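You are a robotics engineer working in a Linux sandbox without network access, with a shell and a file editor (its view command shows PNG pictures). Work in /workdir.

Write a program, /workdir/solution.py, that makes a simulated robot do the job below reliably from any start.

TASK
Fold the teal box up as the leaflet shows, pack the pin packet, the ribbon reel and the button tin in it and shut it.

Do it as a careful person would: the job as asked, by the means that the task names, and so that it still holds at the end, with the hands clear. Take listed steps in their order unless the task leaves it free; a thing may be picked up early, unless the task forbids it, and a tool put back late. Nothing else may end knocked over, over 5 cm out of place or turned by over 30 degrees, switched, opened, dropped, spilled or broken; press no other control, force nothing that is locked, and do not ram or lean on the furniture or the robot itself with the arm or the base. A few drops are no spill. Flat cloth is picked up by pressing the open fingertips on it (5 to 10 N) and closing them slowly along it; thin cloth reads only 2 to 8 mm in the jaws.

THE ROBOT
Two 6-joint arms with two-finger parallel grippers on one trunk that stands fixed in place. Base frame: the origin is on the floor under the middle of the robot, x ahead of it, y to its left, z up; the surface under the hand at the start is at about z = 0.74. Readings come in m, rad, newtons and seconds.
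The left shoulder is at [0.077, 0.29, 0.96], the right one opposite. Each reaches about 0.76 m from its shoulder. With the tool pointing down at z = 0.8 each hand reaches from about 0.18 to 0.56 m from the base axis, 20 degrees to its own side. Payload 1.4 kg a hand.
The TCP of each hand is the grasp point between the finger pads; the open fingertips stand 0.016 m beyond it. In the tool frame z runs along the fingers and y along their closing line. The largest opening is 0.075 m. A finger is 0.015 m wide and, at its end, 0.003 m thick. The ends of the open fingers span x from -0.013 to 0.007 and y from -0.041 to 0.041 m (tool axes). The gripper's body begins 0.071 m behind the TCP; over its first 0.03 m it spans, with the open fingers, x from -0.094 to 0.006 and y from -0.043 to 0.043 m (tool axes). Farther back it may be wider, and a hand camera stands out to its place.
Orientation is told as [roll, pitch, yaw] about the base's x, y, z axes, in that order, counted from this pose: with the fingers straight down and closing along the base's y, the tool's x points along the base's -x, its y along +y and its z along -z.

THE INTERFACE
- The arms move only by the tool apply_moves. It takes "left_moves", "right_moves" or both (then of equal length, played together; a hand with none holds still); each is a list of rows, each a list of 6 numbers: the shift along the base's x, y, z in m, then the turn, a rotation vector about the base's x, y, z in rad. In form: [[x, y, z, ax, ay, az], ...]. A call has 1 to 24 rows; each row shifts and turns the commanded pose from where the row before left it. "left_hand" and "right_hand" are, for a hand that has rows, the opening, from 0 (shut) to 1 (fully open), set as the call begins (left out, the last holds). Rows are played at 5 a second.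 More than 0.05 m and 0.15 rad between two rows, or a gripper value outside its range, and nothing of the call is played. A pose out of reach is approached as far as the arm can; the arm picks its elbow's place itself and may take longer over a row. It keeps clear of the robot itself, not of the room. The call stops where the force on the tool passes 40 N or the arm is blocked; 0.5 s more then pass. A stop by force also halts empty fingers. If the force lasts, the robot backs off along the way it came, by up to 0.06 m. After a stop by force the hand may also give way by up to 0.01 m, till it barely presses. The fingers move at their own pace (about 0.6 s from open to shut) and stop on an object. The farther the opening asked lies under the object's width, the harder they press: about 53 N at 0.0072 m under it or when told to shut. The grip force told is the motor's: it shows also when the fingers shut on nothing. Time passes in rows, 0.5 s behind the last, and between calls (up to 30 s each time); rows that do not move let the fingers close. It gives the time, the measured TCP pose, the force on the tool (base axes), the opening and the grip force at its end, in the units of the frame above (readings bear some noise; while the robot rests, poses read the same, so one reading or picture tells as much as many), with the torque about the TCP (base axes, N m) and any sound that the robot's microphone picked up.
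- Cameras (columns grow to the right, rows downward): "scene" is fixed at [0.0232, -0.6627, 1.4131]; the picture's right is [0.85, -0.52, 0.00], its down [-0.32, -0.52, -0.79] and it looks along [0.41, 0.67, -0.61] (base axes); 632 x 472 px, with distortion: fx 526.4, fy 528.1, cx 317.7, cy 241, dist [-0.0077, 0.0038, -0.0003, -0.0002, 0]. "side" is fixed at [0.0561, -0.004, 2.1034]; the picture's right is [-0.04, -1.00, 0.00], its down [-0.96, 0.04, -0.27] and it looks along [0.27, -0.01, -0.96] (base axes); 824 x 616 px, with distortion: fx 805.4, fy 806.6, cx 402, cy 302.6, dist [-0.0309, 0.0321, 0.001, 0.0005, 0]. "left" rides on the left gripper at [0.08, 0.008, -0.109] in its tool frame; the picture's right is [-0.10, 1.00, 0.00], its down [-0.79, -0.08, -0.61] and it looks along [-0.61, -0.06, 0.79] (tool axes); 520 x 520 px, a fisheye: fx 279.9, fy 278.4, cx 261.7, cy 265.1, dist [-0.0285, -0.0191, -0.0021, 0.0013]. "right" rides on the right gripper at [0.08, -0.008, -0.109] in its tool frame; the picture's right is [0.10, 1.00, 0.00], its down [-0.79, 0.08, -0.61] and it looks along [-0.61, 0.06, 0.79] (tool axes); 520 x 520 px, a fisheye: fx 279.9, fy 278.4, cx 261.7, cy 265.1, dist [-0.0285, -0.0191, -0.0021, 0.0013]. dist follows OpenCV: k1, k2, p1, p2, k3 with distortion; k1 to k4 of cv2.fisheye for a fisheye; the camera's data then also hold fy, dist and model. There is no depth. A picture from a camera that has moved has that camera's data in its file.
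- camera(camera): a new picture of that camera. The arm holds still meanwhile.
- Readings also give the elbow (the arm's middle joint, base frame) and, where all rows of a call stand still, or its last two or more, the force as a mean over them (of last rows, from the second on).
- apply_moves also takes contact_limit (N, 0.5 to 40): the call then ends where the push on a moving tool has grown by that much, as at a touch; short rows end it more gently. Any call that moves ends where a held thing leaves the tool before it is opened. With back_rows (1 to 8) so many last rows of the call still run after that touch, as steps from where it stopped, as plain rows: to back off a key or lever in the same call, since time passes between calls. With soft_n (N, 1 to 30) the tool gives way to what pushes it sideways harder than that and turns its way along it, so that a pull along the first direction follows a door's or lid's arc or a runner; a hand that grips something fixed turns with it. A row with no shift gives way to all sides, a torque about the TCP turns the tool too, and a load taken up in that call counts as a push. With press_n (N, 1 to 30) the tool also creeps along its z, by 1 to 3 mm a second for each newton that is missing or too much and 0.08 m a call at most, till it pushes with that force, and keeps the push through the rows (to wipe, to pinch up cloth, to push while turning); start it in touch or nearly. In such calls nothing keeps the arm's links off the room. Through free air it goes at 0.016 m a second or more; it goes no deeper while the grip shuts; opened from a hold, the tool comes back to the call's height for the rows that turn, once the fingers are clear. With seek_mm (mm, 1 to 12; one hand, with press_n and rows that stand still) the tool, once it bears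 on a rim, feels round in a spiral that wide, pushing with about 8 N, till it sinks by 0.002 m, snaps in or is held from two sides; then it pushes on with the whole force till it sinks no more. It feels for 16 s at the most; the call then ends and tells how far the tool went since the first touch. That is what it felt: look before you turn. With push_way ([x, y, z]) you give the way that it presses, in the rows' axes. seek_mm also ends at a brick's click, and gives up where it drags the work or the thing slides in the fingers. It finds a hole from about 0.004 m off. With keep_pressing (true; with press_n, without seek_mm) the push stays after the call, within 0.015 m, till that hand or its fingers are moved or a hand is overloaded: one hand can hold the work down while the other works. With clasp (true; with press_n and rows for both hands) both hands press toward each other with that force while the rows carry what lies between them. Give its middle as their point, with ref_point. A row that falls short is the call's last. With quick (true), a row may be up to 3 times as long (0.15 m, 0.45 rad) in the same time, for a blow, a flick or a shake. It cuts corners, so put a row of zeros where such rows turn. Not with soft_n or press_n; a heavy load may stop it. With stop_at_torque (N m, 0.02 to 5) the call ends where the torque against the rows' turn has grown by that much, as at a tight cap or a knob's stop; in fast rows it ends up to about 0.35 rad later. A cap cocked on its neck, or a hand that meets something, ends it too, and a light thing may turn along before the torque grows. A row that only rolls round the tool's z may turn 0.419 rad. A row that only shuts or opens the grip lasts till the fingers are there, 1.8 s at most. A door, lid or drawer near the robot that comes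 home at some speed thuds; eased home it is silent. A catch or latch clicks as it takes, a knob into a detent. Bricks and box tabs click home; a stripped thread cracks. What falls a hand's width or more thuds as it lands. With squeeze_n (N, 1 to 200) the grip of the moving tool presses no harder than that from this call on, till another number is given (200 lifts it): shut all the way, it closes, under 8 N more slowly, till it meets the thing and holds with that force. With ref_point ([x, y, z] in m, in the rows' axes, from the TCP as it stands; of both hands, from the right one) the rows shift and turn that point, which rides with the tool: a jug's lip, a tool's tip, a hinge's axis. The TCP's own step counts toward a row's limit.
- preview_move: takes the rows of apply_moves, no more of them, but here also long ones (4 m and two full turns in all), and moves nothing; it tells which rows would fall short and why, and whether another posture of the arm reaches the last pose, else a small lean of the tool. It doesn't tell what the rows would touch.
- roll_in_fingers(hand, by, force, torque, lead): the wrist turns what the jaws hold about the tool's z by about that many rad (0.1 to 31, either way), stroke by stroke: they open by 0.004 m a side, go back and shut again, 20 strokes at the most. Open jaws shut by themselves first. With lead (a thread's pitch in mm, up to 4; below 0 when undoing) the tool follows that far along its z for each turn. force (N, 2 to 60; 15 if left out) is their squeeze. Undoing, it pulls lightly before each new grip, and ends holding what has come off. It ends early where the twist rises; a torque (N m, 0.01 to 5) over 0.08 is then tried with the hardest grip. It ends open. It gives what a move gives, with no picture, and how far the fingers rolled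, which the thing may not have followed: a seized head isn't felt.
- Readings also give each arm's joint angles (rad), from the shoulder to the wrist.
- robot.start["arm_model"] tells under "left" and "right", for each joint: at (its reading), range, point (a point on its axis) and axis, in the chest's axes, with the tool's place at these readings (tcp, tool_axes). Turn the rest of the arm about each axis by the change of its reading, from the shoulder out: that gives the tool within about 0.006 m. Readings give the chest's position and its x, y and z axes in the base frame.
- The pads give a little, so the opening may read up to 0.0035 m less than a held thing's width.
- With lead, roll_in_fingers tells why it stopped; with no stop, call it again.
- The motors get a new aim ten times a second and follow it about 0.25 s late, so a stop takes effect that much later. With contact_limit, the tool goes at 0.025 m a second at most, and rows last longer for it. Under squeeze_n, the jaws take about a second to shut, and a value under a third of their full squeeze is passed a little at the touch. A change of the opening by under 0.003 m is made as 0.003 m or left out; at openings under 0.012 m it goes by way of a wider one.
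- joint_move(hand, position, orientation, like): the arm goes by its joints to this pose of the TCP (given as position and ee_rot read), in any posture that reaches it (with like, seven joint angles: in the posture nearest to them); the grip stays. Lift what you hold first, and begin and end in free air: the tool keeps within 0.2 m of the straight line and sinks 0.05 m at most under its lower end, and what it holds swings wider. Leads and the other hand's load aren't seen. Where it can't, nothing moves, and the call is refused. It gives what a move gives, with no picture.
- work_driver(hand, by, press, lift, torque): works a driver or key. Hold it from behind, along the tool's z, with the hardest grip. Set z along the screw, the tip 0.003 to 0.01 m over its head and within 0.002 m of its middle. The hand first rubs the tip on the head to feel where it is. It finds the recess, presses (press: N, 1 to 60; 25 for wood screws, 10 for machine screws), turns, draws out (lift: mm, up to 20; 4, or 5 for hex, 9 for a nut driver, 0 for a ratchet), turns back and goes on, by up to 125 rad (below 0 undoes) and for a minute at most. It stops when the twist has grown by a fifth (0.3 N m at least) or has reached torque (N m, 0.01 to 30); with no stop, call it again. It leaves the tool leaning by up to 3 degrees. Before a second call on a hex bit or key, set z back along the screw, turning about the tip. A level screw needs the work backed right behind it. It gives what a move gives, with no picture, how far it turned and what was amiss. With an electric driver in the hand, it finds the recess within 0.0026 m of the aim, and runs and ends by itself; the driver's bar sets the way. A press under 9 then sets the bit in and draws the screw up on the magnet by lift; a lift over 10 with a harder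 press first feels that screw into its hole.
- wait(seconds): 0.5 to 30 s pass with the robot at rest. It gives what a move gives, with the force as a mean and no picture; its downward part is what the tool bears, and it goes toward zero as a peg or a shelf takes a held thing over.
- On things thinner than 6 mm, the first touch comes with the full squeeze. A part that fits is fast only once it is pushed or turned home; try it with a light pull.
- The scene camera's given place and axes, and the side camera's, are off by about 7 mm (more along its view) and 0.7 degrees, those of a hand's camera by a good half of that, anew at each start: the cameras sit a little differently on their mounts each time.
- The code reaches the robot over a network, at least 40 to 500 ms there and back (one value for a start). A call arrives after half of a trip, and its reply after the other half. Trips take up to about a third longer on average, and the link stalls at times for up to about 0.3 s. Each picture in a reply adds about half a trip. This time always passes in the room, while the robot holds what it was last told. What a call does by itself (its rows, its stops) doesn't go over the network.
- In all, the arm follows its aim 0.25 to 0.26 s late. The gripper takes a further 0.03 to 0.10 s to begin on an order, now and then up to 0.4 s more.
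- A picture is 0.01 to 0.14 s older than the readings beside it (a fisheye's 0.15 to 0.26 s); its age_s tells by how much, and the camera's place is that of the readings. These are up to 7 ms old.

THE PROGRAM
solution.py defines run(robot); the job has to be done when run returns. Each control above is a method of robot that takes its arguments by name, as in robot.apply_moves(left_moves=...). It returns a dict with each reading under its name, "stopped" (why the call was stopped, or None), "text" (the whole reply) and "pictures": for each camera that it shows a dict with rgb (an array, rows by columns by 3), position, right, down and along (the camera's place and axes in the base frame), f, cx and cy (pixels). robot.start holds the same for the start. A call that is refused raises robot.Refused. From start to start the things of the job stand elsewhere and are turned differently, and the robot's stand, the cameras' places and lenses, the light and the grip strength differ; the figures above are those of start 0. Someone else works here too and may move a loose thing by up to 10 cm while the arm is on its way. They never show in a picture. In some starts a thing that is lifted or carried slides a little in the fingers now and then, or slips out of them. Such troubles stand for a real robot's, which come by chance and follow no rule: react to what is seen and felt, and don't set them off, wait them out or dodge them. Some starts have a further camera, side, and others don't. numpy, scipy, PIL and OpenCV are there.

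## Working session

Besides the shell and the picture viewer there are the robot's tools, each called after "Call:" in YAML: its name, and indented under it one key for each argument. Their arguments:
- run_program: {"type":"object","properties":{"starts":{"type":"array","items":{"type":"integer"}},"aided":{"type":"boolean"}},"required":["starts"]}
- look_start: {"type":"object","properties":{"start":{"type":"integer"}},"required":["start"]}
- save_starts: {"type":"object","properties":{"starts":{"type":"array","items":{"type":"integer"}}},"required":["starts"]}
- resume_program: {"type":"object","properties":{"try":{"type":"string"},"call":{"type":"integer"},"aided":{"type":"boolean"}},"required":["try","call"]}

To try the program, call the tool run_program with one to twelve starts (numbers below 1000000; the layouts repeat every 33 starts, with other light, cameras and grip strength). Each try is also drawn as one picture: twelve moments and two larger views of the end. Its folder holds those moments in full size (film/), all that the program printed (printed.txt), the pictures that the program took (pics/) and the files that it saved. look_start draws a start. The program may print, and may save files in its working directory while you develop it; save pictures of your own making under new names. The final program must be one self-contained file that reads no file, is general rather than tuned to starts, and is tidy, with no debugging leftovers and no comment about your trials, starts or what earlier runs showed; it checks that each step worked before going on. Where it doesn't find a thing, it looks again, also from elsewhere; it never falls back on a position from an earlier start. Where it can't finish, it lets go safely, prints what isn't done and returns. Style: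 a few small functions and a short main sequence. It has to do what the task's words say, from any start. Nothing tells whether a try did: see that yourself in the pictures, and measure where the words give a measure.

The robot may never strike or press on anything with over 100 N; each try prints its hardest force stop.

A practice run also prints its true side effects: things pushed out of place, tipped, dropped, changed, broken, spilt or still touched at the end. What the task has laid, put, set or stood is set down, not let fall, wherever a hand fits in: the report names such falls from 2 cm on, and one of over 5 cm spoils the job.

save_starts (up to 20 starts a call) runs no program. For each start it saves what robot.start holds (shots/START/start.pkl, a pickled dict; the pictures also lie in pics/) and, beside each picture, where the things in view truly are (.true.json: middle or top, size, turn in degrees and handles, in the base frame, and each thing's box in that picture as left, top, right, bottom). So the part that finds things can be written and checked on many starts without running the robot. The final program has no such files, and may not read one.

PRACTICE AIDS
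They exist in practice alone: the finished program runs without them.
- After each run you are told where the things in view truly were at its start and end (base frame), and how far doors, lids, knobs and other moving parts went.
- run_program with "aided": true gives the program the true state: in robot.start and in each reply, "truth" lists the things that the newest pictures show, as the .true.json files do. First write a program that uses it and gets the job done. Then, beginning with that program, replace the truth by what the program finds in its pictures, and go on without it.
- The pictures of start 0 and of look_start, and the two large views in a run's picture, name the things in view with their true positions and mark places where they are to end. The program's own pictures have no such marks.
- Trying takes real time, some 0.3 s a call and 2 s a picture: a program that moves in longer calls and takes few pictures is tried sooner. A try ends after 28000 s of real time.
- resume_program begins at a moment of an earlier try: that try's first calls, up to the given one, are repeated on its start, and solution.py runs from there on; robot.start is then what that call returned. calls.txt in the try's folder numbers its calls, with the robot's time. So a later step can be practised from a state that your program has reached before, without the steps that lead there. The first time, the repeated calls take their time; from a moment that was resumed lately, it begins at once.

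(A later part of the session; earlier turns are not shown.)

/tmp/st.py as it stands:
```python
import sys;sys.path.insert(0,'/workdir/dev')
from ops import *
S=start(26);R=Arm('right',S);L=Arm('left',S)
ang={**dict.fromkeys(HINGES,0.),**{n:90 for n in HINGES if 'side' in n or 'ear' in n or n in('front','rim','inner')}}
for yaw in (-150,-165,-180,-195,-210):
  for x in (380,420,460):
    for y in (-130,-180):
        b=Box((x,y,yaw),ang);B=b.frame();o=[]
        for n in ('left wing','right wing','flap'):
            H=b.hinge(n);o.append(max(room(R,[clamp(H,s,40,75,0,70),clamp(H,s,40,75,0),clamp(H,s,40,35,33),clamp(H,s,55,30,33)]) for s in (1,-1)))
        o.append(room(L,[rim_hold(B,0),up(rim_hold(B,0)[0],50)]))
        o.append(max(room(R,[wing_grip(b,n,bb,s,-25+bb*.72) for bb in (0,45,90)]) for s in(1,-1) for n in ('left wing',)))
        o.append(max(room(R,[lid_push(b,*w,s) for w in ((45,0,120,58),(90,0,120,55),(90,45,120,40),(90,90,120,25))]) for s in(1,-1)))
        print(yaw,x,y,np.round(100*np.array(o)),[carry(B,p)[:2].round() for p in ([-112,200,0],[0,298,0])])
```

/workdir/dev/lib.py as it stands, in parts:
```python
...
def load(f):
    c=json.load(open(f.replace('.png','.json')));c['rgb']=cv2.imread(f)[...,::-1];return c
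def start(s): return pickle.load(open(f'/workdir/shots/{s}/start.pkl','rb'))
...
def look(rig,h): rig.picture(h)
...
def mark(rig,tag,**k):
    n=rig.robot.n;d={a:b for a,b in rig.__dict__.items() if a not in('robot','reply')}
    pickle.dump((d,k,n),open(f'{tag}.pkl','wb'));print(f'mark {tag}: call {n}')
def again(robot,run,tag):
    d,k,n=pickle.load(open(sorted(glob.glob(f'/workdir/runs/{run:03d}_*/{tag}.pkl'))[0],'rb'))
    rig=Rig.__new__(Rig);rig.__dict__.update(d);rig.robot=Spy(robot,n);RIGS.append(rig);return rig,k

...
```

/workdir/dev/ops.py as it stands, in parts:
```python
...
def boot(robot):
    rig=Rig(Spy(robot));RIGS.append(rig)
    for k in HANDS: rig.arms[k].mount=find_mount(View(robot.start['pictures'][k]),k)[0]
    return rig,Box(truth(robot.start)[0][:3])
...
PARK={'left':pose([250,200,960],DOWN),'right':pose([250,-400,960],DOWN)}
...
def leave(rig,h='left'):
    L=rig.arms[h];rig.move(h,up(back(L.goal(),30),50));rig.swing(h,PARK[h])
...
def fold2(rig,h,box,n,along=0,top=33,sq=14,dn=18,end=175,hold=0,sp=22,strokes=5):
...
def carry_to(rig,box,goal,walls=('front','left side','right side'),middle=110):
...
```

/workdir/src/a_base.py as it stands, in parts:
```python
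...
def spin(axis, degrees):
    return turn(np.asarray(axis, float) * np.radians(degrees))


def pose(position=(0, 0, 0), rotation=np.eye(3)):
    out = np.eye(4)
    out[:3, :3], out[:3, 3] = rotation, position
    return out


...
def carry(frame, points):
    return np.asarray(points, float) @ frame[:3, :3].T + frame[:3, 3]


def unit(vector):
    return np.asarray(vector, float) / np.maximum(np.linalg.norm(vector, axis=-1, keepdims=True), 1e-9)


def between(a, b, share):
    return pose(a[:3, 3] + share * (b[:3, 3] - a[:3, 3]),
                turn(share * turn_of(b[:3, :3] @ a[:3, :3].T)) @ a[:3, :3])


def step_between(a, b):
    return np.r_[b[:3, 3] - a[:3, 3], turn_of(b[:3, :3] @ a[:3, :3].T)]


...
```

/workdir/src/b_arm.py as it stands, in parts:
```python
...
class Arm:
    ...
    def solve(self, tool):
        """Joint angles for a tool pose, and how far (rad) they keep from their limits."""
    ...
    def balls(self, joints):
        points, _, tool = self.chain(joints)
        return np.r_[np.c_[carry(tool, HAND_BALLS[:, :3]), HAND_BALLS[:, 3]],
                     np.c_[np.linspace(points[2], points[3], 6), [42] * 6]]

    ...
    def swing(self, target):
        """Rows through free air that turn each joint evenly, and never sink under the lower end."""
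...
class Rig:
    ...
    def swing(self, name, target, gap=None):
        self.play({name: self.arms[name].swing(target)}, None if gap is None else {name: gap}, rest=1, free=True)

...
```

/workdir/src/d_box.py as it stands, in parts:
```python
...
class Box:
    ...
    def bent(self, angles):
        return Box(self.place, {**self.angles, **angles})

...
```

```bash
cd /workdir; sed -i "s/for s in(1,-1) for n in ('left wing',)/for s in(1,-1) for n in ('right wing',)/; s/(-150,-165,-180,-195,-210)/(-180,-190,-200)/; s/(380,420,460)/(380,410,440)/" /tmp/st.py; python3 /tmp/st.py
cat > solution.py <<'E'
import sys;sys.path.insert(0,'/workdir/dev')
from ops import *
def run(robot):
    rig,k=again(robot,40,'rolled')
    box=k['box'];h='right';arm=rig.arms[h];L=rig.arms['left']
    box=box.bent({n:90 for n in HINGES if 'side' in n or 'ear' in n or n in('front','rim','inner')})
    leave(rig)
    box=carry_to(rig,box,(410,-160,-190));mark(rig,'C',box=box)
    box=fold2(rig,h,box,'left wing',along=-12,hold=10);mark(rig,'lw',box=box)
    box=fold2(rig,h,box,'right wing',along=12,hold=0)
    box=fold2(rig,h,box,'flap',hold=10);look(rig,h);mark(rig,'wings',box=box)
E
python3 - <<'E'
import sys;sys.path.insert(0,'/workdir/dev')
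from lib import *
for n in ('left wing','right wing'): print(OUTLINES[n])
E
python3 dev/dry.py 26 2>&1 | grep -av '^ *File\|\^\^' | tail -32
```

```text
-180 380 -130 [48. 30. 70. 98. 15.  7.] [array([ 492., -330.]), array([ 380., -428.])]
-180 380 -180 [ 56.  30.  67. 103.  -3. -12.] [array([ 492., -380.]), array([ 380., -478.])]
-180 410 -130 [57. 20. 63. 96. 15.  0.] [array([ 522., -330.]), array([ 410., -428.])]
-180 410 -180 [ 54.  20.  60. 100.   1. -21.] [array([ 522., -380.]), array([ 410., -478.])]
-180 440 -130 [49.  7. 56. 94. 12. -9.] [array([ 552., -330.]), array([ 440., -428.])]
-180 440 -180 [ 44.   7.  52.  92.   6. -37.] [array([ 552., -380.]), array([ 440., -478.])]
-190 380 -130 [36. 40. 77. 88.  7. 32.] [array([ 456., -346.]), array([ 328., -423.])]
-190 380 -180 [38. 38. 75. 92. 13. 12.] [array([ 456., -396.]), array([ 328., -473.])]
-190 410 -130 [48. 32. 73. 86.  3. 30.] [array([ 486., -346.]), array([ 358., -423.])]
-190 410 -180 [49. 29. 69. 83. 15. 10.] [array([ 486., -396.]), array([ 358., -473.])]
-190 440 -130 [57. 22. 67. 84. -3. 28.] [array([ 516., -346.]), array([ 388., -423.])]
-190 440 -180 [57. 18. 63. 49. 11.  5.] [array([ 516., -396.]), array([ 388., -473.])]
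-200 380 -130 [30. 43. 77. 81. -3. 56.] [array([ 417., -356.]), array([ 278., -410.])]
-200 380 -180 [26. 40. 81. 70.  9. 34.] [array([ 417., -406.]), array([ 278., -460.])]
-200 410 -130 [42. 41. 72. 69. -9. 56.] [array([ 447., -356.]), array([ 308., -410.])]
-200 410 -180 [39. 40. 77. 34.  4. 36.] [array([ 447., -406.]), array([ 308., -460.])]
-200 440 -130 [ 54.  32.  64.  32. -16.  55.] [array([ 477., -356.]), array([ 338., -410.])]
-200 440 -180 [51. 31. 73. -4. -2. 36.] [array([ 477., -406.]), array([ 338., -460.])]
[[ 66.3   0. ]
 [ 52.8  34.9]
 [-24.7  34.9]
 [-41.2  26.9]
 [-51.2  19.9]
 [-61.2   9.4]
 [-65.2   0. ]]
[[ 65.2   0. ]
 [ 61.2   9.4]
 [ 51.2  19.9]
 [ 41.2  26.9]
 [ 24.7  34.9]
 [-52.8  34.9]
 [-66.3   0. ]]
[168] 
carry left side 0 -1 21
carried: t20 room 0.13 arms 66 table 29
 stroke0 3 1>71: t39 room 0.26 arms 261 table 49
 free: t43 room 0.50 arms 378 table 34
 stroke1 3 20>114: t52 room 0.55 arms 379 table 44
 press: t55 room 0.56 arms 379 table 43
 free: t70 room 0.49 arms 377 table 34
 stroke0 3 0>70: t88 room 0.37 arms 357 table 49
 free: t92 room 0.33 arms 376 table 34
 stroke1 3 19>101: t101 room 0.35 arms 375 table 45
 press: t104 room 0.37 arms 389 table 43
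 free: t108 room 0.33 arms 362 table 34
 stroke0 3 1>71: t123 room 0.71 arms 364 table 49
 free: t127 room 0.88 arms 386 table 34
 stroke1 3 20>102: t136 room 0.88 arms 398 table 46
 press: t139 room 0.89 arms 396 table 43
 free: t154 room 0.75 arms 384 table 34
```

```bash
cd /workdir; sed -i "s/along=-12,hold=10/along=10,hold=10/; s/along=12,hold=0/along=-10,hold=0/" solution.py; python3 dev/dry.py 26 2>&1 | grep -av '^ *File\|\^\^' | tail -2
```

```text
 press: t134 room 0.89 arms 396 table 43
 free: t149 room 0.75 arms 384 table 34
```

Call:
resume_program:
  try: "040_start26"
  call: 167
  aided: true

```text
start 26: the program ran to its end; ended at 908 s after 181 calls; force stops 0; side effects: none; picture: runs/045_start26/film.png
truly, at the start (base frame, m): teal box middle [0.429, -0.182, 0.741], turned -87.0 degrees; pin packet middle [0.438, 0.128, 0.756], turned -87.0 degrees; teal box inside top [0.431, -0.182, 0.743], turned -87.0 degrees; ribbon reel middle [0.363, 0.122, 0.756], turned 90.0 degrees; button tin middle [0.287, 0.131, 0.756], turned -98.0 degrees; teal box left front ear middle [0.323, -0.085, 0.741], turned to -0.0 degrees (shut 90.0, open 0.0); goods tray middle [0.363, 0.127, 0.745], turned -90.0 degrees; teal box wall top middle [0.306, -0.189, 0.741], turned to -0.0 degrees (shut 90.0, open 0.0); teal box front wall middle [0.331, -0.188, 0.741], turned to -0.0 degrees (shut 90.0, open 0.0); teal box inner wall middle [0.282, -0.191, 0.741], turned to 0.0 degrees (shut 90.0, open 0.0); teal box left side middle [0.423, -0.079, 0.741], turned to 0.0 degrees (shut 90.0, open 0.0); teal box right front ear middle [0.335, -0.291, 0.741], turned to -0.0 degrees (shut 90.0, open 0.0); teal box right side middle [0.435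, -0.285, 0.741], turned to 0.0 degrees (shut 90.0, open 0.0); teal box left back ear middle [0.521, -0.074, 0.741], turned to 0.0 degrees (shut 90.0, open 0.0); teal box back wall middle [0.527, -0.177, 0.741], turned to -0.0 degrees (shut 90.0, open 0.0); teal box right back ear middle [0.533, -0.28, 0.741], turned to 0.0 degrees (shut 90.0, open 0.0)
truly, at the end (base frame, m): teal box middle [0.36, -0.132, 0.741], turned 154.0 degrees; pin packet middle [0.438, 0.128, 0.756], turned -87.0 degrees; teal box inside top [0.359, -0.133, 0.743], turned 154.0 degrees; ribbon reel middle [0.363, 0.122, 0.756], turned 90.0 degrees; button tin middle [0.287, 0.131, 0.756], turned -98.0 degrees; goods tray middle [0.363, 0.127, 0.745], turned -90.0 degrees; teal box right front ear middle [0.343, -0.042, 0.763], turned to 89.5 degrees (shut 90.0, open 0.0); teal box wall top middle [0.392, -0.066, 0.785], turned to 79.4 degrees (shut 90.0, open 0.0); teal box right side middle [0.286, -0.096, 0.763], turned to 89.2 degrees (shut 90.0, open 0.0); teal box front wall middle [0.394, -0.063, 0.763], turned to 89.4 degrees (shut 90.0, open 0.0); teal box inner wall middle [0.391, -0.069, 0.765], turned to 99.5 degrees (shut 90.0, open 0.0); teal box left front ear middle [0.441, -0.09, 0.763], turned to 89.5 degrees (shut 90.0, open 0.0); teal box right back ear middle [0.274, -0.176, 0.763], turned to 80.0 degrees (shut 90.0, open 0.0); yellow t-shirt middle [0.591, 0.407, 0.772], its own corners (two of the hem, then the upper outer ends) [[0.587, 0.486, 0.741], [0.595, 0.414, 0.741], [0.493, 0.358, 0.741], [0.668, 0.462, 0.741]], the middle of its top edge [0.568, 0.323, 0.745], 20% lying open
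truly, parts that move: teal box left front ear turns from 90 (shut) to 0 (open) degrees: -0 at the start, -0 to 89.7 on the way, 89.5 at the end; teal box wall top turns from 90 (shut) to 0 (open) degrees: -0 at the start, -0 to 80.8 on the way, 79.4 at the end; teal box front wall turns from 90 (shut) to 0 (open) degrees: -0 at the start, -0 to 90.1 on the way, 89.4 at the end; teal box inner wall turns from 90 (shut) to 0 (open) degrees: 0 at the start, 0 to 113.2 on the way, 99.5 at the end; teal box left side turns from 90 (shut) to 0 (open) degrees: 0 at the start, 0 to 89.5 on the way, 89.2 at the end; teal box right front ear turns from 90 (shut) to 0 (open) degrees: -0 at the start, -0 to 89.7 on the way, 89.5 at the end; teal box right side turns from 90 (shut) to 0 (open) degrees: 0 at the start, 0 to 89.5 on the way, 89.2 at the end; teal box left back ear turns from 90 (shut) to 0 (open) degrees: 0 at the start, 0 to 82.4 on the way, 79.4 at the end
ight 191 [ -5.5 -32.6   6.1  -7.8 -22.9  10.9] [0.5 1.  1.8]
 stroke0 59 1>71: t749 [ 360. -132.  154.  741.    0.] Rim79 LS89 LB79 RS89 RB80 | tip [ 18.1 -91.9 150.4] f [-0.1  0.7  0.7] gap 0.0
 free: t753 [ 360. -132.  154.  741.    0.] Rim79 LS89 LB79 RS89 RB80 | tip [-29.7 -74.9 218.4] f [-0.5  0.3 -1. ] gap 74.8
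[312] right hand out of reach, approached as far as the arm can: row 2 (row 2: the arm would meet the robot's body; short by 0.006 m and 0.017 rad)
 stroke1 59 1>71: t788 [ 360. -132.  154.  741.    0.] Rim79 LS89 LB79 RS89 RB80 | tip [ 51.8 -83.  156.4] f [ 0.5  1.2 -0.3] gap 0.0
[317] right hand out of reach, approached as far as the arm can: row 7 (row 7: the arm would meet the robot's body; short by 0.003 m and 0.122 rad)
 free: t792 [ 360. -132.  154.  741.    0.] Rim79 LS89 LB79 RS89 RB80 | tip [ 33.6 -65.7 196.2] f [-0.7 -0.2  1.3] gap 74.8
[319] right hand out of reach, approached as far as the arm can: row 1 (row 1: the arm would meet the robot's body; short by 0.023 m and 0.052 rad)
[320] right hand out of reach, approached as far as the arm can: row 4 (row 4: joint 4 at its end (1 is at the shoulder); short by 0.04 m and 0.087 rad)
[321] right hand out of reach, approached as far as the arm can: row 20 (row 20: the arm would meet the robot's body; short by 0.007 m and 0.017 rad)
[322] right hand out of reach, approached as far as the arm can: row 5 (row 5: joint 4 at its end (1 is at the shoulder); short by 0.011 m and 0.035 rad)
[327] right hand out of reach, approached as far as the arm can: row 3 (row 3: joint 4 at its end (1 is at the shoulder); short by 0.019 m and 0.07 rad)
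 stroke2 59 1>71: t820 [ 360. -132.  154.  741.    0.] Rim79 In100 LS89 LB79 RS89 RF90 RB80 | tip [  22.9 -148.9  319.3] f [-0.1  0.7 -0.4] gap 5.6
[328] right hand out of reach, approached as far as the arm can: row 1 (row 1: joint 4 at its end (1 is at the shoulder); short by 0.022 m and 0.105 rad)
 free: t824 [ 360. -132.  154.  741.    0.] F89 Rim79 In100 LF90 LB79 RS89 RF90 RB80 | tip [-64.  -86.5 421.5] f [ 1.3 -0.4 -0.6] gap 75.0
 stroke3 54 20>102: t887 [ 360. -132.  154.  741.    0.] Rim79 LB79 RS89 RF90 RB80 | tip [  -2.7 -109.6  326.2] f [0.5 0.4 1.1] gap 0.0
 press: t891 [ 360. -132.  154.  741.    0.] F89 Rim79 In100 LB79 RS89 RF90 RB80 | tip [ -41.1 -121.9  371.8] f [ 1.5 -1.   0.9] gap 0.0
 free: t908 [ 360. -132.  154.  741.    0.] F89 Rim79 In100 LF90 RS89 RF90 RB80 | tip [-59.6 -89.2 471.2] f [ 0.2 -0.7 -1.4] gap 75.0
mark wings: call 348
```

```bash
cd /workdir; cut -c1-230 runs/045_start26/printed.txt | head -50
```

```text
carry left side 0 -1 21
carried: t458 [ 403. -159.  170.  741.    0.] F89 Rim80 In99 LS89 LF90 LB80 RS89 RF90 RB80
mark C: call 175
calib right 102 [-13.7  -7.7  16.3 -23.9 -22.5   7.7] [-6.1  3.8 -5.4]
 stroke0 57 1>71: t480 [ 392. -154.  168.  742.    0.] LS89 LF90 LB80 RS89 RB80 | tip [ -4.1 -39.8  -4.2] f [-0.3  2.4  4.2] gap 0.0
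 free: t484 [ 392. -154.  168.  741.    0.] LS89 LF90 LB80 RS89 RB80 | tip [-2.1  1.   8.6] f [ 0.8 -0.5 -1.2] gap 74.7
 stroke1 57 0>70: t494 [ 385. -150.  165.  742.    0.] LS89 LF90 LB80 RS89 RB80 | tip [ -3.4 -42.8  -2.6] f [-0.9  2.4  2.9] gap 0.0
 free: t498 [ 386. -150.  166.  741.    0.] LS89 LF90 LB80 RS89 RB80 | tip [-0.5  4.7 10.7] f [-0.3 -0.3 -0.6] gap 74.6
 stroke2 58 0>70: t506 [ 378. -145.  162.  742.    0.] LS89 LF90 LB79 RS89 RB80 | tip [ -3.7 -43.7  -2.9] f [-0.9 -0.3 10.2] gap 0.0
 free: t510 [ 378. -146.  162.  741.    0.] LS89 LF90 LB79 RS89 RB80 | tip [ 0.4  0.4 11.5] f [-0.1  0.3 -0.7] gap 74.6
 stroke3 52 0>70: t522 [ 369. -139.  158.  742.    0.] LS89 LF90 LB79 RS89 RB80 | tip [ -0.4 -42.2  -3.3] f [-1.6 -1.5 12.6] gap 0.0
 free: t525 [ 369. -139.  158.  741.    0.] LS89 LF90 LB79 RS89 RB80 | tip [-1.3  0.5 14.2] f [ 0.2 -0.  -0.8] gap 75.0
 stroke4 61 0>70: t535 [ 359. -130.  154.  742.    0.] LS89 LF90 LB79 RS89 RB80 | tip [ -0.4 -37.3   1. ] f [-1.1 -1.4 15.3] gap 14.2
 free: t539 [ 360. -132.  154.  741.    0.] LS89 LF90 LB79 RS89 RB80 | tip [ 1.1 -0.7 14.7] f [-0.4 -0.1 -0.5] gap 75.0
mark lw: call 221
[222] right hand out of reach, approached as far as the arm can: row 6 (row 6: the arm would meet the robot's body; short by 0.028 m and 0.017 rad)
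[223] right hand out of reach, approached as far as the arm can: row 1 (row 1: the arm would meet the robot's body; short by 0.017 m and 0.017 rad)
[224] right hand out of reach, approached as far as the arm can: row 10 (row 10: the arm would meet the robot's body; short by 0.003 m and 0.0 rad)
[225] right hand out of reach, approached as far as the arm can: row 12 (row 12: the arm would meet the robot's body; short by 0.004 m and 0.0 rad)
[226] right hand out of reach, approached as far as the arm can: row 12 (row 12: the arm would meet the robot's body; short by 0.005 m and 0.0 rad)
calib right 94 [ -5.2 -25.6   8.3  -9.7 -18.4   7.1] [2.2 1.5 4.4]
[228] right hand out of reach, approached as far as the arm can: row 13 (row 13: the arm would meet the robot's body; short by 0.004 m and 0.0 rad)
[229] right hand out of reach, approached as far as the arm can: row 13 (row 13: the arm would meet the robot's body; short by 0.004 m and 0.0 rad)
[230] right hand out of reach, approached as far as the arm can: row 14 (row 14: the arm would meet the robot's body; short by 0.003 m and 0.0 rad)
[231] right hand out of reach, approached as far as the arm can: row 1 (row 1: the arm would meet the robot's body; short by 0.006 m and 0.0 rad)
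[233] right hand out of reach, approached as far as the arm can: row 3 (row 3: the arm would meet the robot's body; short by 0.006 m and 0.035 rad)
 stroke0 60 1>71: t569 [ 360. -132.  154.  741.    0.] In100 LS89 LB79 RS89 RB80 | tip [ 17.7 -66.8  64.1] f [-0.3  1.7  0. ] gap 0.0
 free: t573 [ 360. -132.  154.  741.    0.] Rim79 LS89 LB79 RS89 RB80 | tip [ 16.7 -29.  106.3] f [-0.5 -0.7  0.6] gap 74.5
[237] right hand out of reach, approached as far as the arm can: row 14 (row 14: the arm would meet the robot's body; short by 0.005 m and 0.0 rad)
[239] right hand out of reach, approached as far as the arm can: row 18 (row 18: the arm would meet the robot's body; short by 0.003 m and 0.0 rad)
[240] right hand out of reach, approached as far as the arm can: row 1 (row 1: the arm would meet the robot's body; short by 0.005 m and 0.0 rad)
[242] right hand out of reach, approached as far as the arm can: row 3 (row 3: the arm would meet the robot's body; short by 0.006 m and 0.035 rad)
 stroke1 56 1>71: t592 [ 360. -132.  154.  741.    0.] Rim79 LS89 LB79 RS89 RB80 | tip [ 10.5 -55.7 105.1] f [-0.7  1.3  0.7] gap 0.0
 free: t596 [ 360. -132.  154.  741.    0.] Rim79 LS89 LB79 RS89 RB80 | tip [  7.5 -27.8 151.9] f [-0.2 -0.1 -0.5] gap 75.0
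[246] right hand out of reach, approached as far as the arm can: row 23 (row 23: the arm would meet the robot's body; short by 0.005 m and 0.0 rad)
[247] right hand out of reach, approached as far as the arm can: row 1 (row 1: the arm would meet the robot's body; short by 0.006 m and 0.0 rad)
[248] right hand out of reach, approached as far as the arm can: row 1 (row 1: the arm would meet the robot's body; short by 0.042 m and 0.07 rad)
[250] right hand out of reach, approached as far as the arm can: row 17 (row 17: the arm would meet the robot's body; short by 0.005 m and 0.017 rad)
[252] right hand out of reach, approached as far as the arm can: row 1 (row 1: the arm would meet the robot's body; short by 0.005 m and 0.0 rad)
 stroke2 54 1>71: t618 [ 360. -132.  154.  741.    0.] Rim79 LS89 LB79 RS89 RB80 | tip [-15.1 -40.7 148.4] f [ 1.3  1.9 -1.2] gap 0.0
 free: t622 [ 360. -132.  154.  741.    0.] LS89 LB79 RS89 RF90 RB80 | tip [-16.3 -22.9 200. ] f [-0.1  0.3 -0.8] gap 74.6
[258] right hand out of reach, approached as far as the arm can: row 2 (row 2: joint 4 at its end (1 is at the shoulder); short by 0.015 m and 0.035 rad)
[260] right hand out of reach, approached as far as the arm can: row 2 (row 2: joint 4 at its end (1 is at the shoulder); short by 0.034 m and 0.07 rad)
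[261] right hand out of reach, approached as far as the arm can: row 19 (row 19: the arm would meet the robot's body; short by 0.004 m and 0.017 rad)
[262] right hand out of reach, approached as far as the arm can: row 3 (row 3: joint 4 at its end (1 is at the shoulder); short by 0.037 m and 0.07 rad)
 stroke3 47 1>71: t645 [ 360. -132.  154.  741.    0.] Rim79 LS89 LB79 RS89 RB80 | tip [ 21.3 -72.1 199. ] f [-0.4  2.2 -0.8] gap 0.0
 free: t649 [ 360. -132.  154.  741.    0.] LS89 LB79 RS89 RF90 RB80 | tip [ 24.7 -57.8 256. ] f [0.2 0.9 0. ] gap 74.8
[270] right hand out of reach, approached as far as the arm can: row 4 (row 4: joint 4 at its end (1 is at the shoulder); short by 0.04 m and 0.07 rad)
[273] right hand out of reach, approached as far as the arm can: row 3 (row 3: joint 4 at its end (1 is at the shoulder); short by 0.033 m and 0.07 rad)
[276] right hand out of reach, approached as far as the arm can: row 4 (row 4: joint 4 at its end (1 is at the shoulder); short by 0.042 m and 0.087 rad)
```

View /workdir/runs/045_start26/film.png

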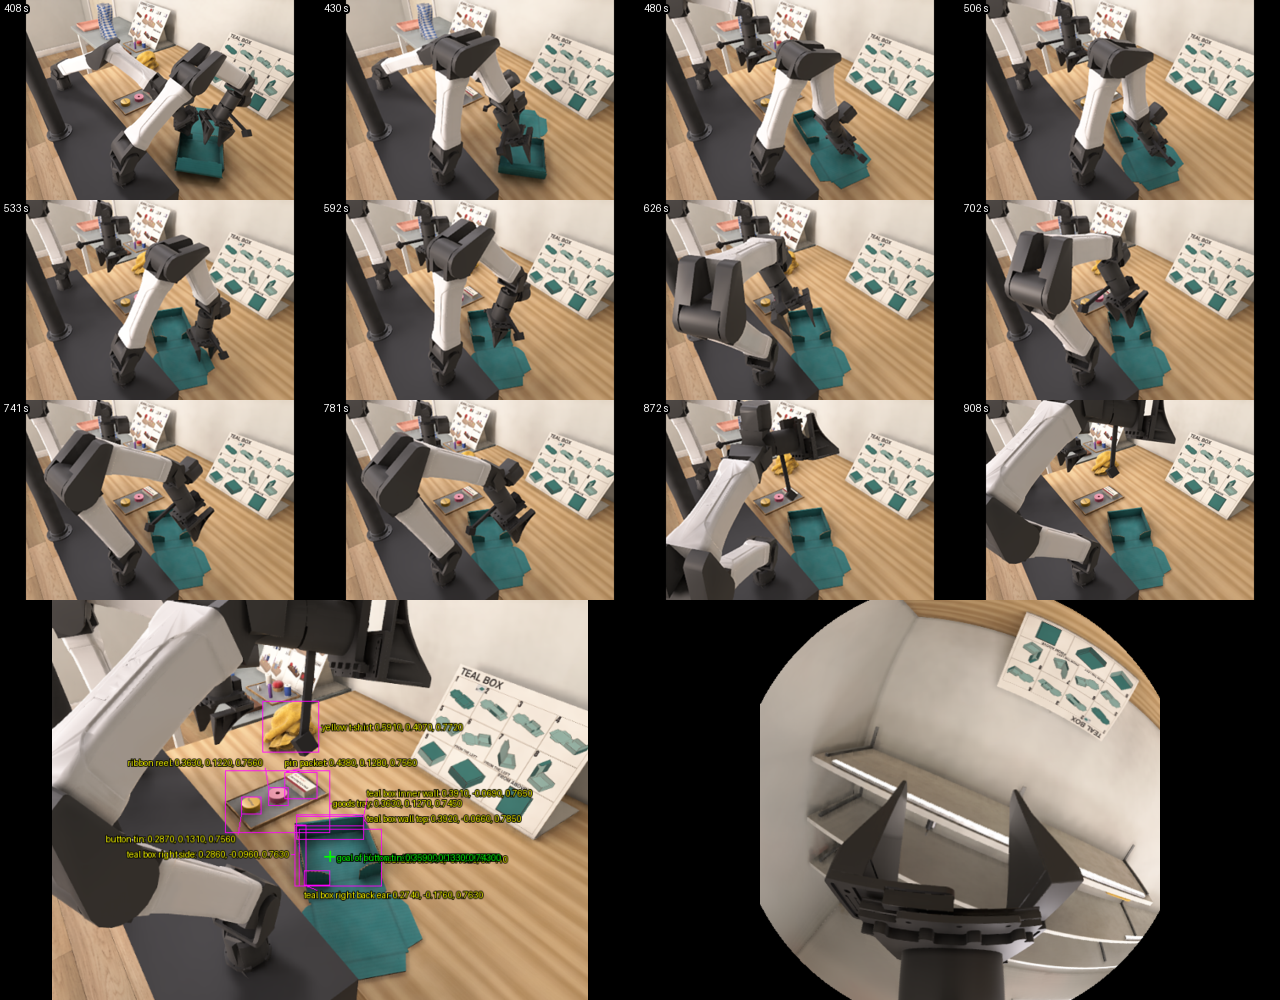

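```bash
cd /workdir; cp solution.py old/wings045.py; cat > solution.py <<'E'
import sys;sys.path.insert(0,'/workdir/dev')
from ops import *
def run(robot):
    rig,box=boot(robot);h='right';arm=rig.arms[h]
    rig.swing('left',PARK['left']);rig.swing(h,pose([420,-300,900],DOWN))
    rng=np.random.default_rng(0);out=[]
    while len(out)<420:
        az=rng.uniform(-60,75);d=spin(Z,az)@X;z=TABLE+rng.choice([0,0,20,50,100,160])
        R=spin(Z,az)@spin(spin(Z,rng.uniform(0,360))@X,rng.choice([0,0,20,35,45]))@spin(Z,rng.uniform(-110,110))@DOWN
        T=lambda r,dz=0:pose(np.r_[(arm.base+r*d)[:2],z+dz]-R@TIP,R)
        r1=next((r for r in range(400,90,-10) if arm.solve(T(r))[1]<0.05),90)+10
        if r1>300: continue
        way=[arm.command]+[between(arm.command,T(400),s) for s in (.5,1)]+[T(r1)]
        rows=[(step_between(a,b)*[.001,.001,.001,1,1,1]).tolist() for a,b in zip(way,way[1:])]
        try: t=robot.preview_move(right_moves=rows)['text']
        except robot.Refused as e: t='REFUSED '+str(e)
        out.append((T(400),T(r1),t))
    pickle.dump((out,arm.base),open('prev.pkl','wb'))
    for o in out[:4]: print(o[2][:400])
E
```

```text
(no output)
```

Call:
run_program:
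  starts: [26]
  aided: true

```text
start 26: the program ran to its end; ended at 150 s after 422 calls; force stops 0; side effects: none; picture: runs/046_start26/film.png
truly, at the start (base frame, m): teal box middle [0.429, -0.182, 0.741], turned -87.0 degrees; pin packet middle [0.438, 0.128, 0.756], turned -87.0 degrees; teal box inside top [0.431, -0.182, 0.743], turned -87.0 degrees; ribbon reel middle [0.363, 0.122, 0.756], turned 90.0 degrees; button tin middle [0.287, 0.131, 0.756], turned -98.0 degrees; teal box left front ear middle [0.323, -0.085, 0.741], turned to -0.0 degrees (shut 90.0, open 0.0); goods tray middle [0.363, 0.127, 0.745], turned -90.0 degrees; teal box wall top middle [0.306, -0.189, 0.741], turned to -0.0 degrees (shut 90.0, open 0.0); teal box front wall middle [0.331, -0.188, 0.741], turned to -0.0 degrees (shut 90.0, open 0.0); teal box inner wall middle [0.282, -0.191, 0.741], turned to 0.0 degrees (shut 90.0, open 0.0); teal box left side middle [0.423, -0.079, 0.741], turned to 0.0 degrees (shut 90.0, open 0.0); teal box right front ear middle [0.335, -0.291, 0.741], turned to -0.0 degrees (shut 90.0, open 0.0); teal box right side middle [0.435, -0.285, 0.741], turned to 0.0 degrees (shut 90.0, open 0.0); teal box left back ear middle [0.521, -0.074, 0.741], turned to 0.0 degrees (shut 90.0, open 0.0); teal box back wall middle [0.527, -0.177, 0.741], turned to -0.0 degrees (shut 90.0, open 0.0); teal box right back ear middle [0.533, -0.28, 0.741], turned to 0.0 degrees (shut 90.0, open 0.0)
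truly, at the end (base frame, m): teal box middle [0.429, -0.182, 0.741], turned -87.0 degrees; pin packet middle [0.438, 0.128, 0.756], turned -87.0 degrees; teal box inside top [0.431, -0.182, 0.743], turned -87.0 degrees; ribbon reel middle [0.363, 0.122, 0.756], turned 90.0 degrees; button tin middle [0.287, 0.131, 0.756], turned -98.0 degrees; teal box right side middle [0.435, -0.285, 0.741], turned to 0.0 degrees (shut 90.0, open 0.0); teal box right front ear middle [0.335, -0.291, 0.741], turned to -0.0 degrees (shut 90.0, open 0.0); teal box right back ear middle [0.533, -0.28, 0.741], turned to 0.0 degrees (shut 90.0, open 0.0); teal box front wall middle [0.331, -0.188, 0.741], turned to -0.0 degrees (shut 90.0, open 0.0); teal box back wall middle [0.527, -0.177, 0.741], turned to -0.0 degrees (shut 90.0, open 0.0); teal box wall top middle [0.306, -0.189, 0.741], turned to -0.0 degrees (shut 90.0, open 0.0); teal box inner wall middle [0.282, -0.191, 0.741], turned to 0.0 degrees (shut 90.0, open 0.0); teal box right lid wing middle [0.628, -0.264, 0.741], turned to 0.0 degrees (shut 90.0, open 0.0); goods tray middle [0.363, 0.127, 0.745], turned -90.0 degrees; teal box left side middle [0.423, -0.079, 0.741], turned to 0.0 degrees (shut 90.0, open 0.0); teal box lid middle [0.62, -0.171, 0.741], turned to 0.0 degrees (shut 90.0, open 0.0)
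truly, parts that move: teal box left front ear turns from 90 (shut) to 0 (open) degrees: -0 at the start, -0 to -0 on the way, -0 at the end; teal box wall top turns from 90 (shut) to 0 (open) degrees: -0 at the start, -0 to -0 on the way, -0 at the end; teal box front wall turns from 90 (shut) to 0 (open) degrees: -0 at the start, -0 to -0 on the way, -0 at the end; teal box inner wall turns from 90 (shut) to 0 (open) degrees: 0 at the start, 0 to 0 on the way, 0 at the end; teal box left side turns from 90 (shut) to 0 (open) degrees: 0 at the start, 0 to 0 on the way, 0 at the end; teal box right front ear turns from 90 (shut) to 0 (open) degrees: -0 at the start, -0 to -0 on the way, -0 at the end; teal box right side turns from 90 (shut) to 0 (open) degrees: 0 at the start, 0 to 0 on the way, 0 at the end; teal box left back ear turns from 90 (shut) to 0 (open) degrees: 0 at the start, 0 to 0 on the way, 0 at the end
right hand would fall short: row 3 (row 3: the arm would meet the robot's body; short by 0.084 m and 0.0 rad; no clear posture reaches the last pose from here)
right hand would fall short: row 3 (row 3: the arm would meet the robot's body; short by 0.246 m and 0.0 rad; no clear posture reaches the last pose from here)
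every row is in reach
right hand would fall short: row 3 (row 3: the arm would meet the robot's body; short by 0.123 m and 0.0 rad; no clear posture reaches the last pose from here)
```

```bash
cd /workdir; cat > dev/prev.py <<'E'
import sys;sys.path.insert(0,'/workdir/dev')
from ops import *
import collections
out,base=pickle.load(open('runs/046_start26/prev.pkl','rb'));R=Arm('right',start(26));R.base=base
C=collections.Counter();rows=[]
for A,B,t in out:
    m=re.search(r'short: row (\d)[^(]*\(row \d: ([^;]*); short by ([\d.]+) m and ([\d.]+)',t)
    C[(m[1],m[2]) if m else t[:30]]+=1
    if m and m[1]=='3' and 'body' in m[2]:
        T=pose(unit((A-B)[:3,3])*1000*float(m[3]))@B;rows.append((T,1))
    elif 'every' in t: rows.append((B,0))
print(C)
pickle.dump(rows,open('dev/prevrows.pkl','wb'))
for T,hit in sorted([r for r in rows if r[1]],key=lambda r:carry(r[0],TIP)[2])[::5]:
    q=R.solve(T)[0];b=R.balls(q);tip=carry(T,TIP)
    print(tip.round(),'r',np.hypot(*(tip-base)[:2]).round(),'lean',np.degrees(np.arccos(-T[2,2])).round(),'q',np.degrees(q).round(),'col',(np.hypot(*(b[:,:2]-base[:2]).T)-b[:,3]).min().round(),'low',(b[:10,2]-b[:10,3]).min().round())
E
python3 dev/prev.py
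```

```text
Counter({('3', "the arm would meet the robot's body"): 361, ('2', 'the arm would meet the other arm'): 22, 'every row is in reach': 21, ('2', "the arm would meet the robot's body"): 16})
[ 161. -451.  740.] r 182.0 lean 0.0 q [-50.  16. 147.  17.  -0. -26.] col 51.0 low 807.0
[199.   5. 740.] r 335.0 lean 0.0 q [ 58.  33. 118.  29.  -0.  88.] col 121.0 low 807.0
[ 214. -314.  740.] r 155.0 lean 45.0 q [ -29.   32.  137.   44.  -33. -105.] col 116.0 low 760.0
[200. -18. 740.] r 315.0 lean 0.0 q [ 56.  30. 124.  26.  -0.  87.] col 110.0 low 807.0
[ 268. -497.  740.] r 286.0 lean 45.0 q [-16.  33. 160. -46.  33. -54.] col 122.0 low 748.0
[ 211. -545.  740.] r 288.0 lean 35.0 q [-46.  19. 157. -29.  13. -24.] col 63.0 low 782.0
[260. -50. 740.] r 320.0 lean 35.0 q [ 46.  20. 150. -20. -20. -56.] col 70.0 low 780.0
[ 216. -373.  740.] r 172.0 lean 0.0 q [-12.  11. 155.  14.  -0. -63.] col 28.0 low 807.0
[ 225. -302.  740.] r 165.0 lean 35.0 q [ 21.  18. 150.  26.  32.  95.] col 58.0 low 779.0
[ 227. -399.  740.] r 194.0 lean 0.0 q [-39.  17. 146.  17.  -0.  40.] col 54.0 low 807.0
[ 219. -453.  740.] r 221.0 lean 20.0 q [-37.  12. 152.   3.  16.  32.] col 35.0 low 803.0
[ 229. -290.  740.] r 169.0 lean 0.0 q [ 17.  10. 156.  14.  -0. -63.] col 26.0 low 807.0
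[ 253. -237.  740.] r 203.0 lean 20.0 q [ 45.  25. 145.  18.  19. -57.] col 89.0 low 775.0
[ 307. -146.  740.] r 291.0 lean 45.0 q [ 48.  21. 157. -25.  37.  67.] col 72.0 low 753.0
[ 252. -250.  740.] r 198.0 lean 0.0 q [ 27.  13. 152.  15.  -0. -79.] col 38.0 low 807.0
[ 151. -442.  740.] r 169.0 lean 0.0 q [-64.  14. 150.  16.  -0.  26.] col 42.0 low 807.0
[ 202. -420.  740.] r 186.0 lean 0.0 q [-44.  17. 146.  17.  -0.  18.] col 55.0 low 807.0
[ 220. -354.  740.] r 169.0 lean 0.0 q [-26.  14. 151.  15.  -0.  32.] col 40.0 low 807.0
[ 258. -118.  740.] r 269.0 lean 0.0 q [ 51.  26. 131.  23.  -0. -61.] col 94.0 low 807.0
[ 322. -291.  740.] r 262.0 lean 35.0 q [  5.  13. 164. -31.  11.  28.] col 37.0 low 777.0
[ 203. -344.  740.] r 149.0 lean 0.0 q [-21.  11. 154.  14.  -0.  13.] col 31.0 low 807.0
[ 241. -448.  740.] r 234.0 lean 0.0 q [-50.  18. 145.  18.  -0.  89.] col 58.0 low 807.0
[ 236. -316.  740.] r 177.0 lean 20.0 q [  2.   6. 160.  13.  20.  94.] col 5.0 low 806.0
[ 160. -452.  740.] r 182.0 lean 0.0 q [-64.  15. 148.  16.  -0.  34.] col 48.0 low 807.0
[ 217. -323.  740.] r 159.0 lean 0.0 q [  4.  10. 156.  14.  -0. -50.] col 25.0 low 807.0
[ 215. -266.  740.] r 159.0 lean 0.0 q [ 20.  12. 153.  15.  -0. -30.] col 33.0 low 807.0
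[ 254. -345.  740.] r 199.0 lean 0.0 q [-26.  13. 152.  15.  -0.  82.] col 37.0 low 807.0
[ 292. -451.  740.] r 277.0 lean 20.0 q [-33.  18. 145.  -3.   0.   1.] col 58.0 low 807.0
[ 208. -366.  760.] r 162.0 lean 20.0 q [  5.  19. 146.  30.  13. -64.] col 62.0 low 794.0
[ 172. -481.  760.] r 213.0 lean 20.0 q [ -55.   23.  131.   44.   -9. -102.] col 79.0 low 815.0
[ 177. -438.  760.] r 181.0 lean 0.0 q [-54.  11. 146.  23.  -0.  18.] col 30.0 low 827.0
[ 165. -468.  760.] r 198.0 lean 20.0 q [-55.  28. 127.  44.  -8. -57.] col 100.0 low 804.0
[ 313. -136.  760.] r 301.0 lean 35.0 q [ 25.  13. 154. -21.  -9.  17.] col 36.0 low 802.0
[ 192. -412.  760.] r 173.0 lean 45.0 q [  4.  41. 135.  38.  31. -46.] col 123.0 low 747.0
[ 183. -466.  760.] r 207.0 lean 35.0 q [-88.  34. 133.  36. -27.  59.] col 126.0 low 766.0
[ 194. -120.  760.] r 224.0 lean 20.0 q [ 31.   9. 156.   3. -16.  54.] col 18.0 low 803.0
[ 163. -455.  760.] r 186.0 lean 0.0 q [-49.  11. 146.  23.  -0. -32.] col 30.0 low 827.0
[302.  16. 760.] r 398.0 lean 20.0 q [56. 41. 97. 37. 19. 53.] col 150.0 low 822.0
[ 186. -383.  760.] r 151.0 lean 0.0 q [-30.   6. 152.  21.  -0. -13.] col 6.0 low 827.0
[ 226. -331.  790.] r 169.0 lean 0.0 q [  4.  -6. 154.  32.  -0. -79.] col -33.0 low 857.0
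[210. -29. 790.] r 310.0 lean 20.0 q [ 56.  32. 107.  49. -19. -52.] col 116.0 low 844.0
[ 213. -383.  790.] r 174.0 lean 35.0 q [ 11.  -3. 163.  11.  34. -13.] col -37.0 low 819.0
[ 227. -181.  790.] r 205.0 lean 0.0 q [ 45.   7. 141.  32.  -0. -46.] col 10.0 low 857.0
[ 202. -506.  790.] r 250.0 lean 45.0 q [-89.  11. 168. -27. -37.  58.] col 29.0 low 789.0
[ 226. -298.  790.] r 166.0 lean 0.0 q [ 14.  -4. 152.  32.  -0. -64.] col -41.0 low 857.0
[ 156. -456.  790.] r 183.0 lean 45.0 q [-30.  27. 130.  49.  38.  51.] col 99.0 low 806.0
[ 230. -258.  790.] r 175.0 lean 0.0 q [ -1.  -7. 155.  32.  -0.  92.] col -29.0 low 857.0
[ 246. -200.  790.] r 211.0 lean 20.0 q [ 34.  -8. 155.  26.  19. 108.] col -27.0 low 848.0
[ 217. -318.  790.] r 158.0 lean 0.0 q [  6.  -3. 152.  32.  -0. -48.] col -38.0 low 857.0
[ 211. -211.  790.] r 175.0 lean 0.0 q [ 18.  -2. 150.  31.  -0.  63.] col -31.0 low 857.0
[ 201. -465.  790.] r 217.0 lean 35.0 q [-78.   9. 148.  16. -35.   2.] col 21.0 low 820.0
[ 175. -408.  840.] r 158.0 lean 0.0 q [-41.  -8. 142.  47.  -0.  -9.] col -24.0 low 907.0
[ 201. -393.  840.] r 169.0 lean 45.0 q [ 11.  23. 135.  59.  28. -54.] col 81.0 low 824.0
[ 207. -349.  840.] r 155.0 lean 0.0 q [-29. -12. 145.  47.  -0.  41.] col -33.0 low 907.0
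[ 253. -245.  840.] r 200.0 lean 20.0 q [  2. -12. 146.  34. -16.  -4.] col -35.0 low 896.0
[ 205. -389.  840.] r 170.0 lean 20.0 q [ -3.   1. 140.  55.  13. -79.] col -19.0 low 875.0
[ 217. -201.  840.] r 186.0 lean 35.0 q [ 51. -30. 158.  31.  29.  48.] col -21.0 low 876.0
[ 188. -110.  840.] r 229.0 lean 0.0 q [ 46.   0. 134.  46.  -0.  71.] col -20.0 low 907.0
[ 207. -392.  840.] r 173.0 lean 20.0 q [-25. -17. 147.  49.  20.  89.] col -31.0 low 907.0
[ 205. -245.  840.] r 155.0 lean 45.0 q [ 57.   8. 139.  55.  40.  51.] col 16.0 low 858.0
[ 206. -354.  840.] r 155.0 lean 20.0 q [-22.  -1. 137.  60.  12.  86.] col -27.0 low 894.0
[ 203. -105.  840.] r 242.0 lean 20.0 q [ 57.   7. 126.  57.  18. 108.] col 9.0 low 905.0
[ 234. -189.  900.] r 206.0 lean 35.0 q [ 42. -39. 149.  39.  18.  29.] col -36.0 low 936.0
[ 155. -217.  900.] r 126.0 lean 0.0 q [ 35. -22. 137.  65.  -0.  17.] col -23.0 low 967.0
[ 177. -272.  900.] r 120.0 lean 35.0 q [ 51. -38. 147.  70.  35.  62.] col -35.0 low 940.0
[ 202. -352.  900.] r 151.0 lean 20.0 q [-41. -15. 134.  63. -20. -12.] col -41.0 low 949.0
[ 184. -337.  900.] r 129.0 lean 0.0 q [  3. -31. 142.  69.  -0. -73.] col -26.0 low 967.0
[ 158. -217.  900.] r 128.0 lean 0.0 q [ 58. -28. 140.  68.  -0. -59.] col -37.0 low 967.0
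[ 193. -326.  900.] r 135.0 lean 0.0 q [-30. -33. 142.  71.  -0.  90.] col -19.0 low 967.0
[ 180. -293.  900.] r 120.0 lean 20.0 q [ 11. -27. 139.  78.  18. 106.] col -42.0 low 964.0
[ 139. -230.  900.] r 105.0 lean 20.0 q [  6. -16. 139.  71. -14.  23.] col -36.0 low 934.0
[ 109. -177.  900.] r 132.0 lean 0.0 q [ 49. -33. 142.  71.  -0.  87.] col -18.0 low 967.0
[ 274. -343.  900.] r 218.0 lean 45.0 q [-46. -15. 143.  41. -44.  -4.] col -40.0 low 919.0
```

```bash
cd /workdir; cat > dev/prev2.py <<'E'
import sys;sys.path.insert(0,'/workdir/dev')
from ops import *
rows=pickle.load(open('dev/prevrows.pkl','rb'));R=Arm('right',start(26))
Bs=np.array([R.balls(R.solve(T)[0]) for T,h in rows]);hit=np.array([h for T,h in rows])>0
def clear(p):
    x0,z0,y0,rc,zc=p;c=Bs[...,:3]
    d=np.linalg.norm(np.maximum(np.stack([c[...,0]-x0,c[...,2]-z0,np.abs(c[...,1])-y0],-1),0),axis=-1)-Bs[...,3]
    e=np.hypot(np.linalg.norm(c[...,:2]-R.base[:2],axis=-1),np.maximum(c[...,2]-zc,0))-rc-Bs[...,3]
    return np.minimum(d.min(1),e.min(1)),d.argmin(1),d.min(1)<e.min(1)
r=least_squares(lambda p:clear(p)[0][hit],[150,900,450,40,1000],loss='soft_l1',f_scale=3);print(r.x)
c,k,pl=clear(r.x);print(np.percentile(c[hit],[0,2,10,50,90,98,100]),np.percentile(c[~hit],[0,10,50]),pl[hit].mean())
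for j in range(Bs.shape[1]):
    m=hit&(k==j)&pl
    if m.any(): print(j,m.sum(),np.percentile(c[m],[0,50,100]))
for i in np.argsort(-c*hit)[:8]: print(carry(rows[i][0],TIP).round(),np.degrees(R.solve(rows[i][0])[0]).round(),c[i].round())
E
python3 dev/prev2.py
```

```text
[164.7 908.7 433.8  62.1 965.9]
[-35.8 -28.  -28.   -2.    6.8  14.6  33.1] [-28.  -26.6   1.2] 0.9030470914127424
0 53 [-22.    2.8  33.1]
2 35 [-15.    4.2  17.8]
3 15 [-12.3   2.2   8.4]
5 36 [-24.9   2.2  10.7]
7 6 [-35.8 -27.4  -8.3]
8 7 [-22.  -17.6   0.8]
9 142 [-28.  -24.8  17.5]
10 6 [-17.1  -7.4  -2.8]
11 26 [ 0.1  4.3 21.6]
[ 198. -214.  790.] [  1.  29. 131.  51. -17.  51.] 33.0
[188.   3. 840.] [ 54.  22. 111.  42. -19.  23.] 22.0
[ 206. -354.  840.] [-22.  -1. 137.  60.  12.  86.] 20.0
[ 201. -393.  840.] [ 11.  23. 135.  59.  28. -54.] 18.0
[ 200. -327.  790.] [  3.  15. 139.  46.  -0. -53.] 18.0
[ 203. -217.  790.] [ 27.  17. 134.  46. -12. -41.] 17.0
[ 192. -412.  760.] [  4.  41. 135.  38.  31. -46.] 16.0
[ 183. -466.  760.] [-88.  34. 133.  36. -27.  59.] 15.0
```

```bash
cd /workdir; sed -i 's/x0,z0,y0,rc,zc=p/x0,z0,y0,rc,zc,zl=p/; s/c\[...,2\]-z0,/np.maximum(c[...,2]-z0,zl-c[...,2]),/; s/\[150,900,450,40,1000\]/[150,900,450,40,1000,860]/' dev/prev2.py; python3 dev/prev2.py
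```

```text
[166.  911.  433.  153.7 571.5 815.5]
[-38.  -28.  -28.   -2.2   8.   25.4  35. ] [-28.9 -28.    2. ] 1.0
0 56 [-21.2   2.6  34.3]
2 36 [-16.3   2.8  16.4]
3 15 [-13.7   0.8   7. ]
4 1 [-4. -4. -4.]
5 35 [-27.    1.    9.3]
6 1 [-17. -17. -17.]
7 8 [-38.  -14.9   3.7]
8 6 [-22.  -19.1  -5.9]
9 146 [-28.  -22.4  35. ]
10 9 [-18.4  -6.4  29.8]
11 48 [-3.8  2.1 27.5]
[ 215. -240.  840.] [ 19.  -6. 140.  46.  -0.   9.] 35.0
[ 274. -343.  900.] [-46. -15. 143.  41. -44.  -4.] 34.0
[ 198. -214.  790.] [  1.  29. 131.  51. -17.  51.] 32.0
[ 219. -349.  840.] [-19.  -6. 140.  46.  -0.   5.] 32.0
[ 216. -304.  900.] [-10. -45. 148.  58.   6.  67.] 30.0
[ 197. -324.  900.] [ -9. -18. 135.  64.  -0.  -4.] 28.0
[ 221. -261.  900.] [ 10. -47. 149.  60.  10. 102.] 27.0
[ 202. -352.  900.] [-41. -15. 134.  63. -20. -12.] 25.0
```

```bash
cd /workdir; sed -i 's/for T,h in rows\]);hit/for T,h in rows])[:,[0,1,2,3,4,5,6,7,10,11,12,13,14,15,16,17]];hit/' dev/prev2.py; python3 dev/prev2.py
```

```text
[ 169.6  911.4  435.2   64.4 1040.5  816.5]
[-44.1 -22.3  -8.5  -0.4  19.4  69.7  91.2] [-32.3 -16.5   1.6] 0.8836565096952909
0 103 [-27.   -0.6  73.4]
1 8 [-8.9 -2.8 91.2]
2 93 [-19.9   0.9  73.4]
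3 15 [-17.2  -2.8   3.4]
5 34 [-27.   -2.1   5.8]
6 1 [-21.1 -21.1 -21.1]
7 22 [-40.7  -0.4  84. ]
8 8 [-22.   -9.9  -3.8]
9 30 [-4.3  1.6 24.1]
15 5 [10.5 19.4 34.7]
[ 277. -255.  740.] [ 36.  44. 118.  44.  38.  39.] 91.0
[ 287. -354.  740.] [-25.  24. 136.  20. -20. -25.] 89.0
[295. -10. 740.] [55. 46. 93. 45. 20. 58.] 84.0
[ 279. -289.  740.] [ 18.  21. 142.  14.  20.   5.] 78.0
[302.  16. 760.] [56. 41. 97. 37. 19. 53.] 78.0
[ 263. -302.  760.] [ 26.  34. 127.  42.  39.  51.] 73.0
[ 255. -214.  760.] [ -8.  30. 136.  27. -44. -28.] 73.0
[ 231. -496.  740.] [-81.  42. 128.  20. -44.  17.] 71.0
```

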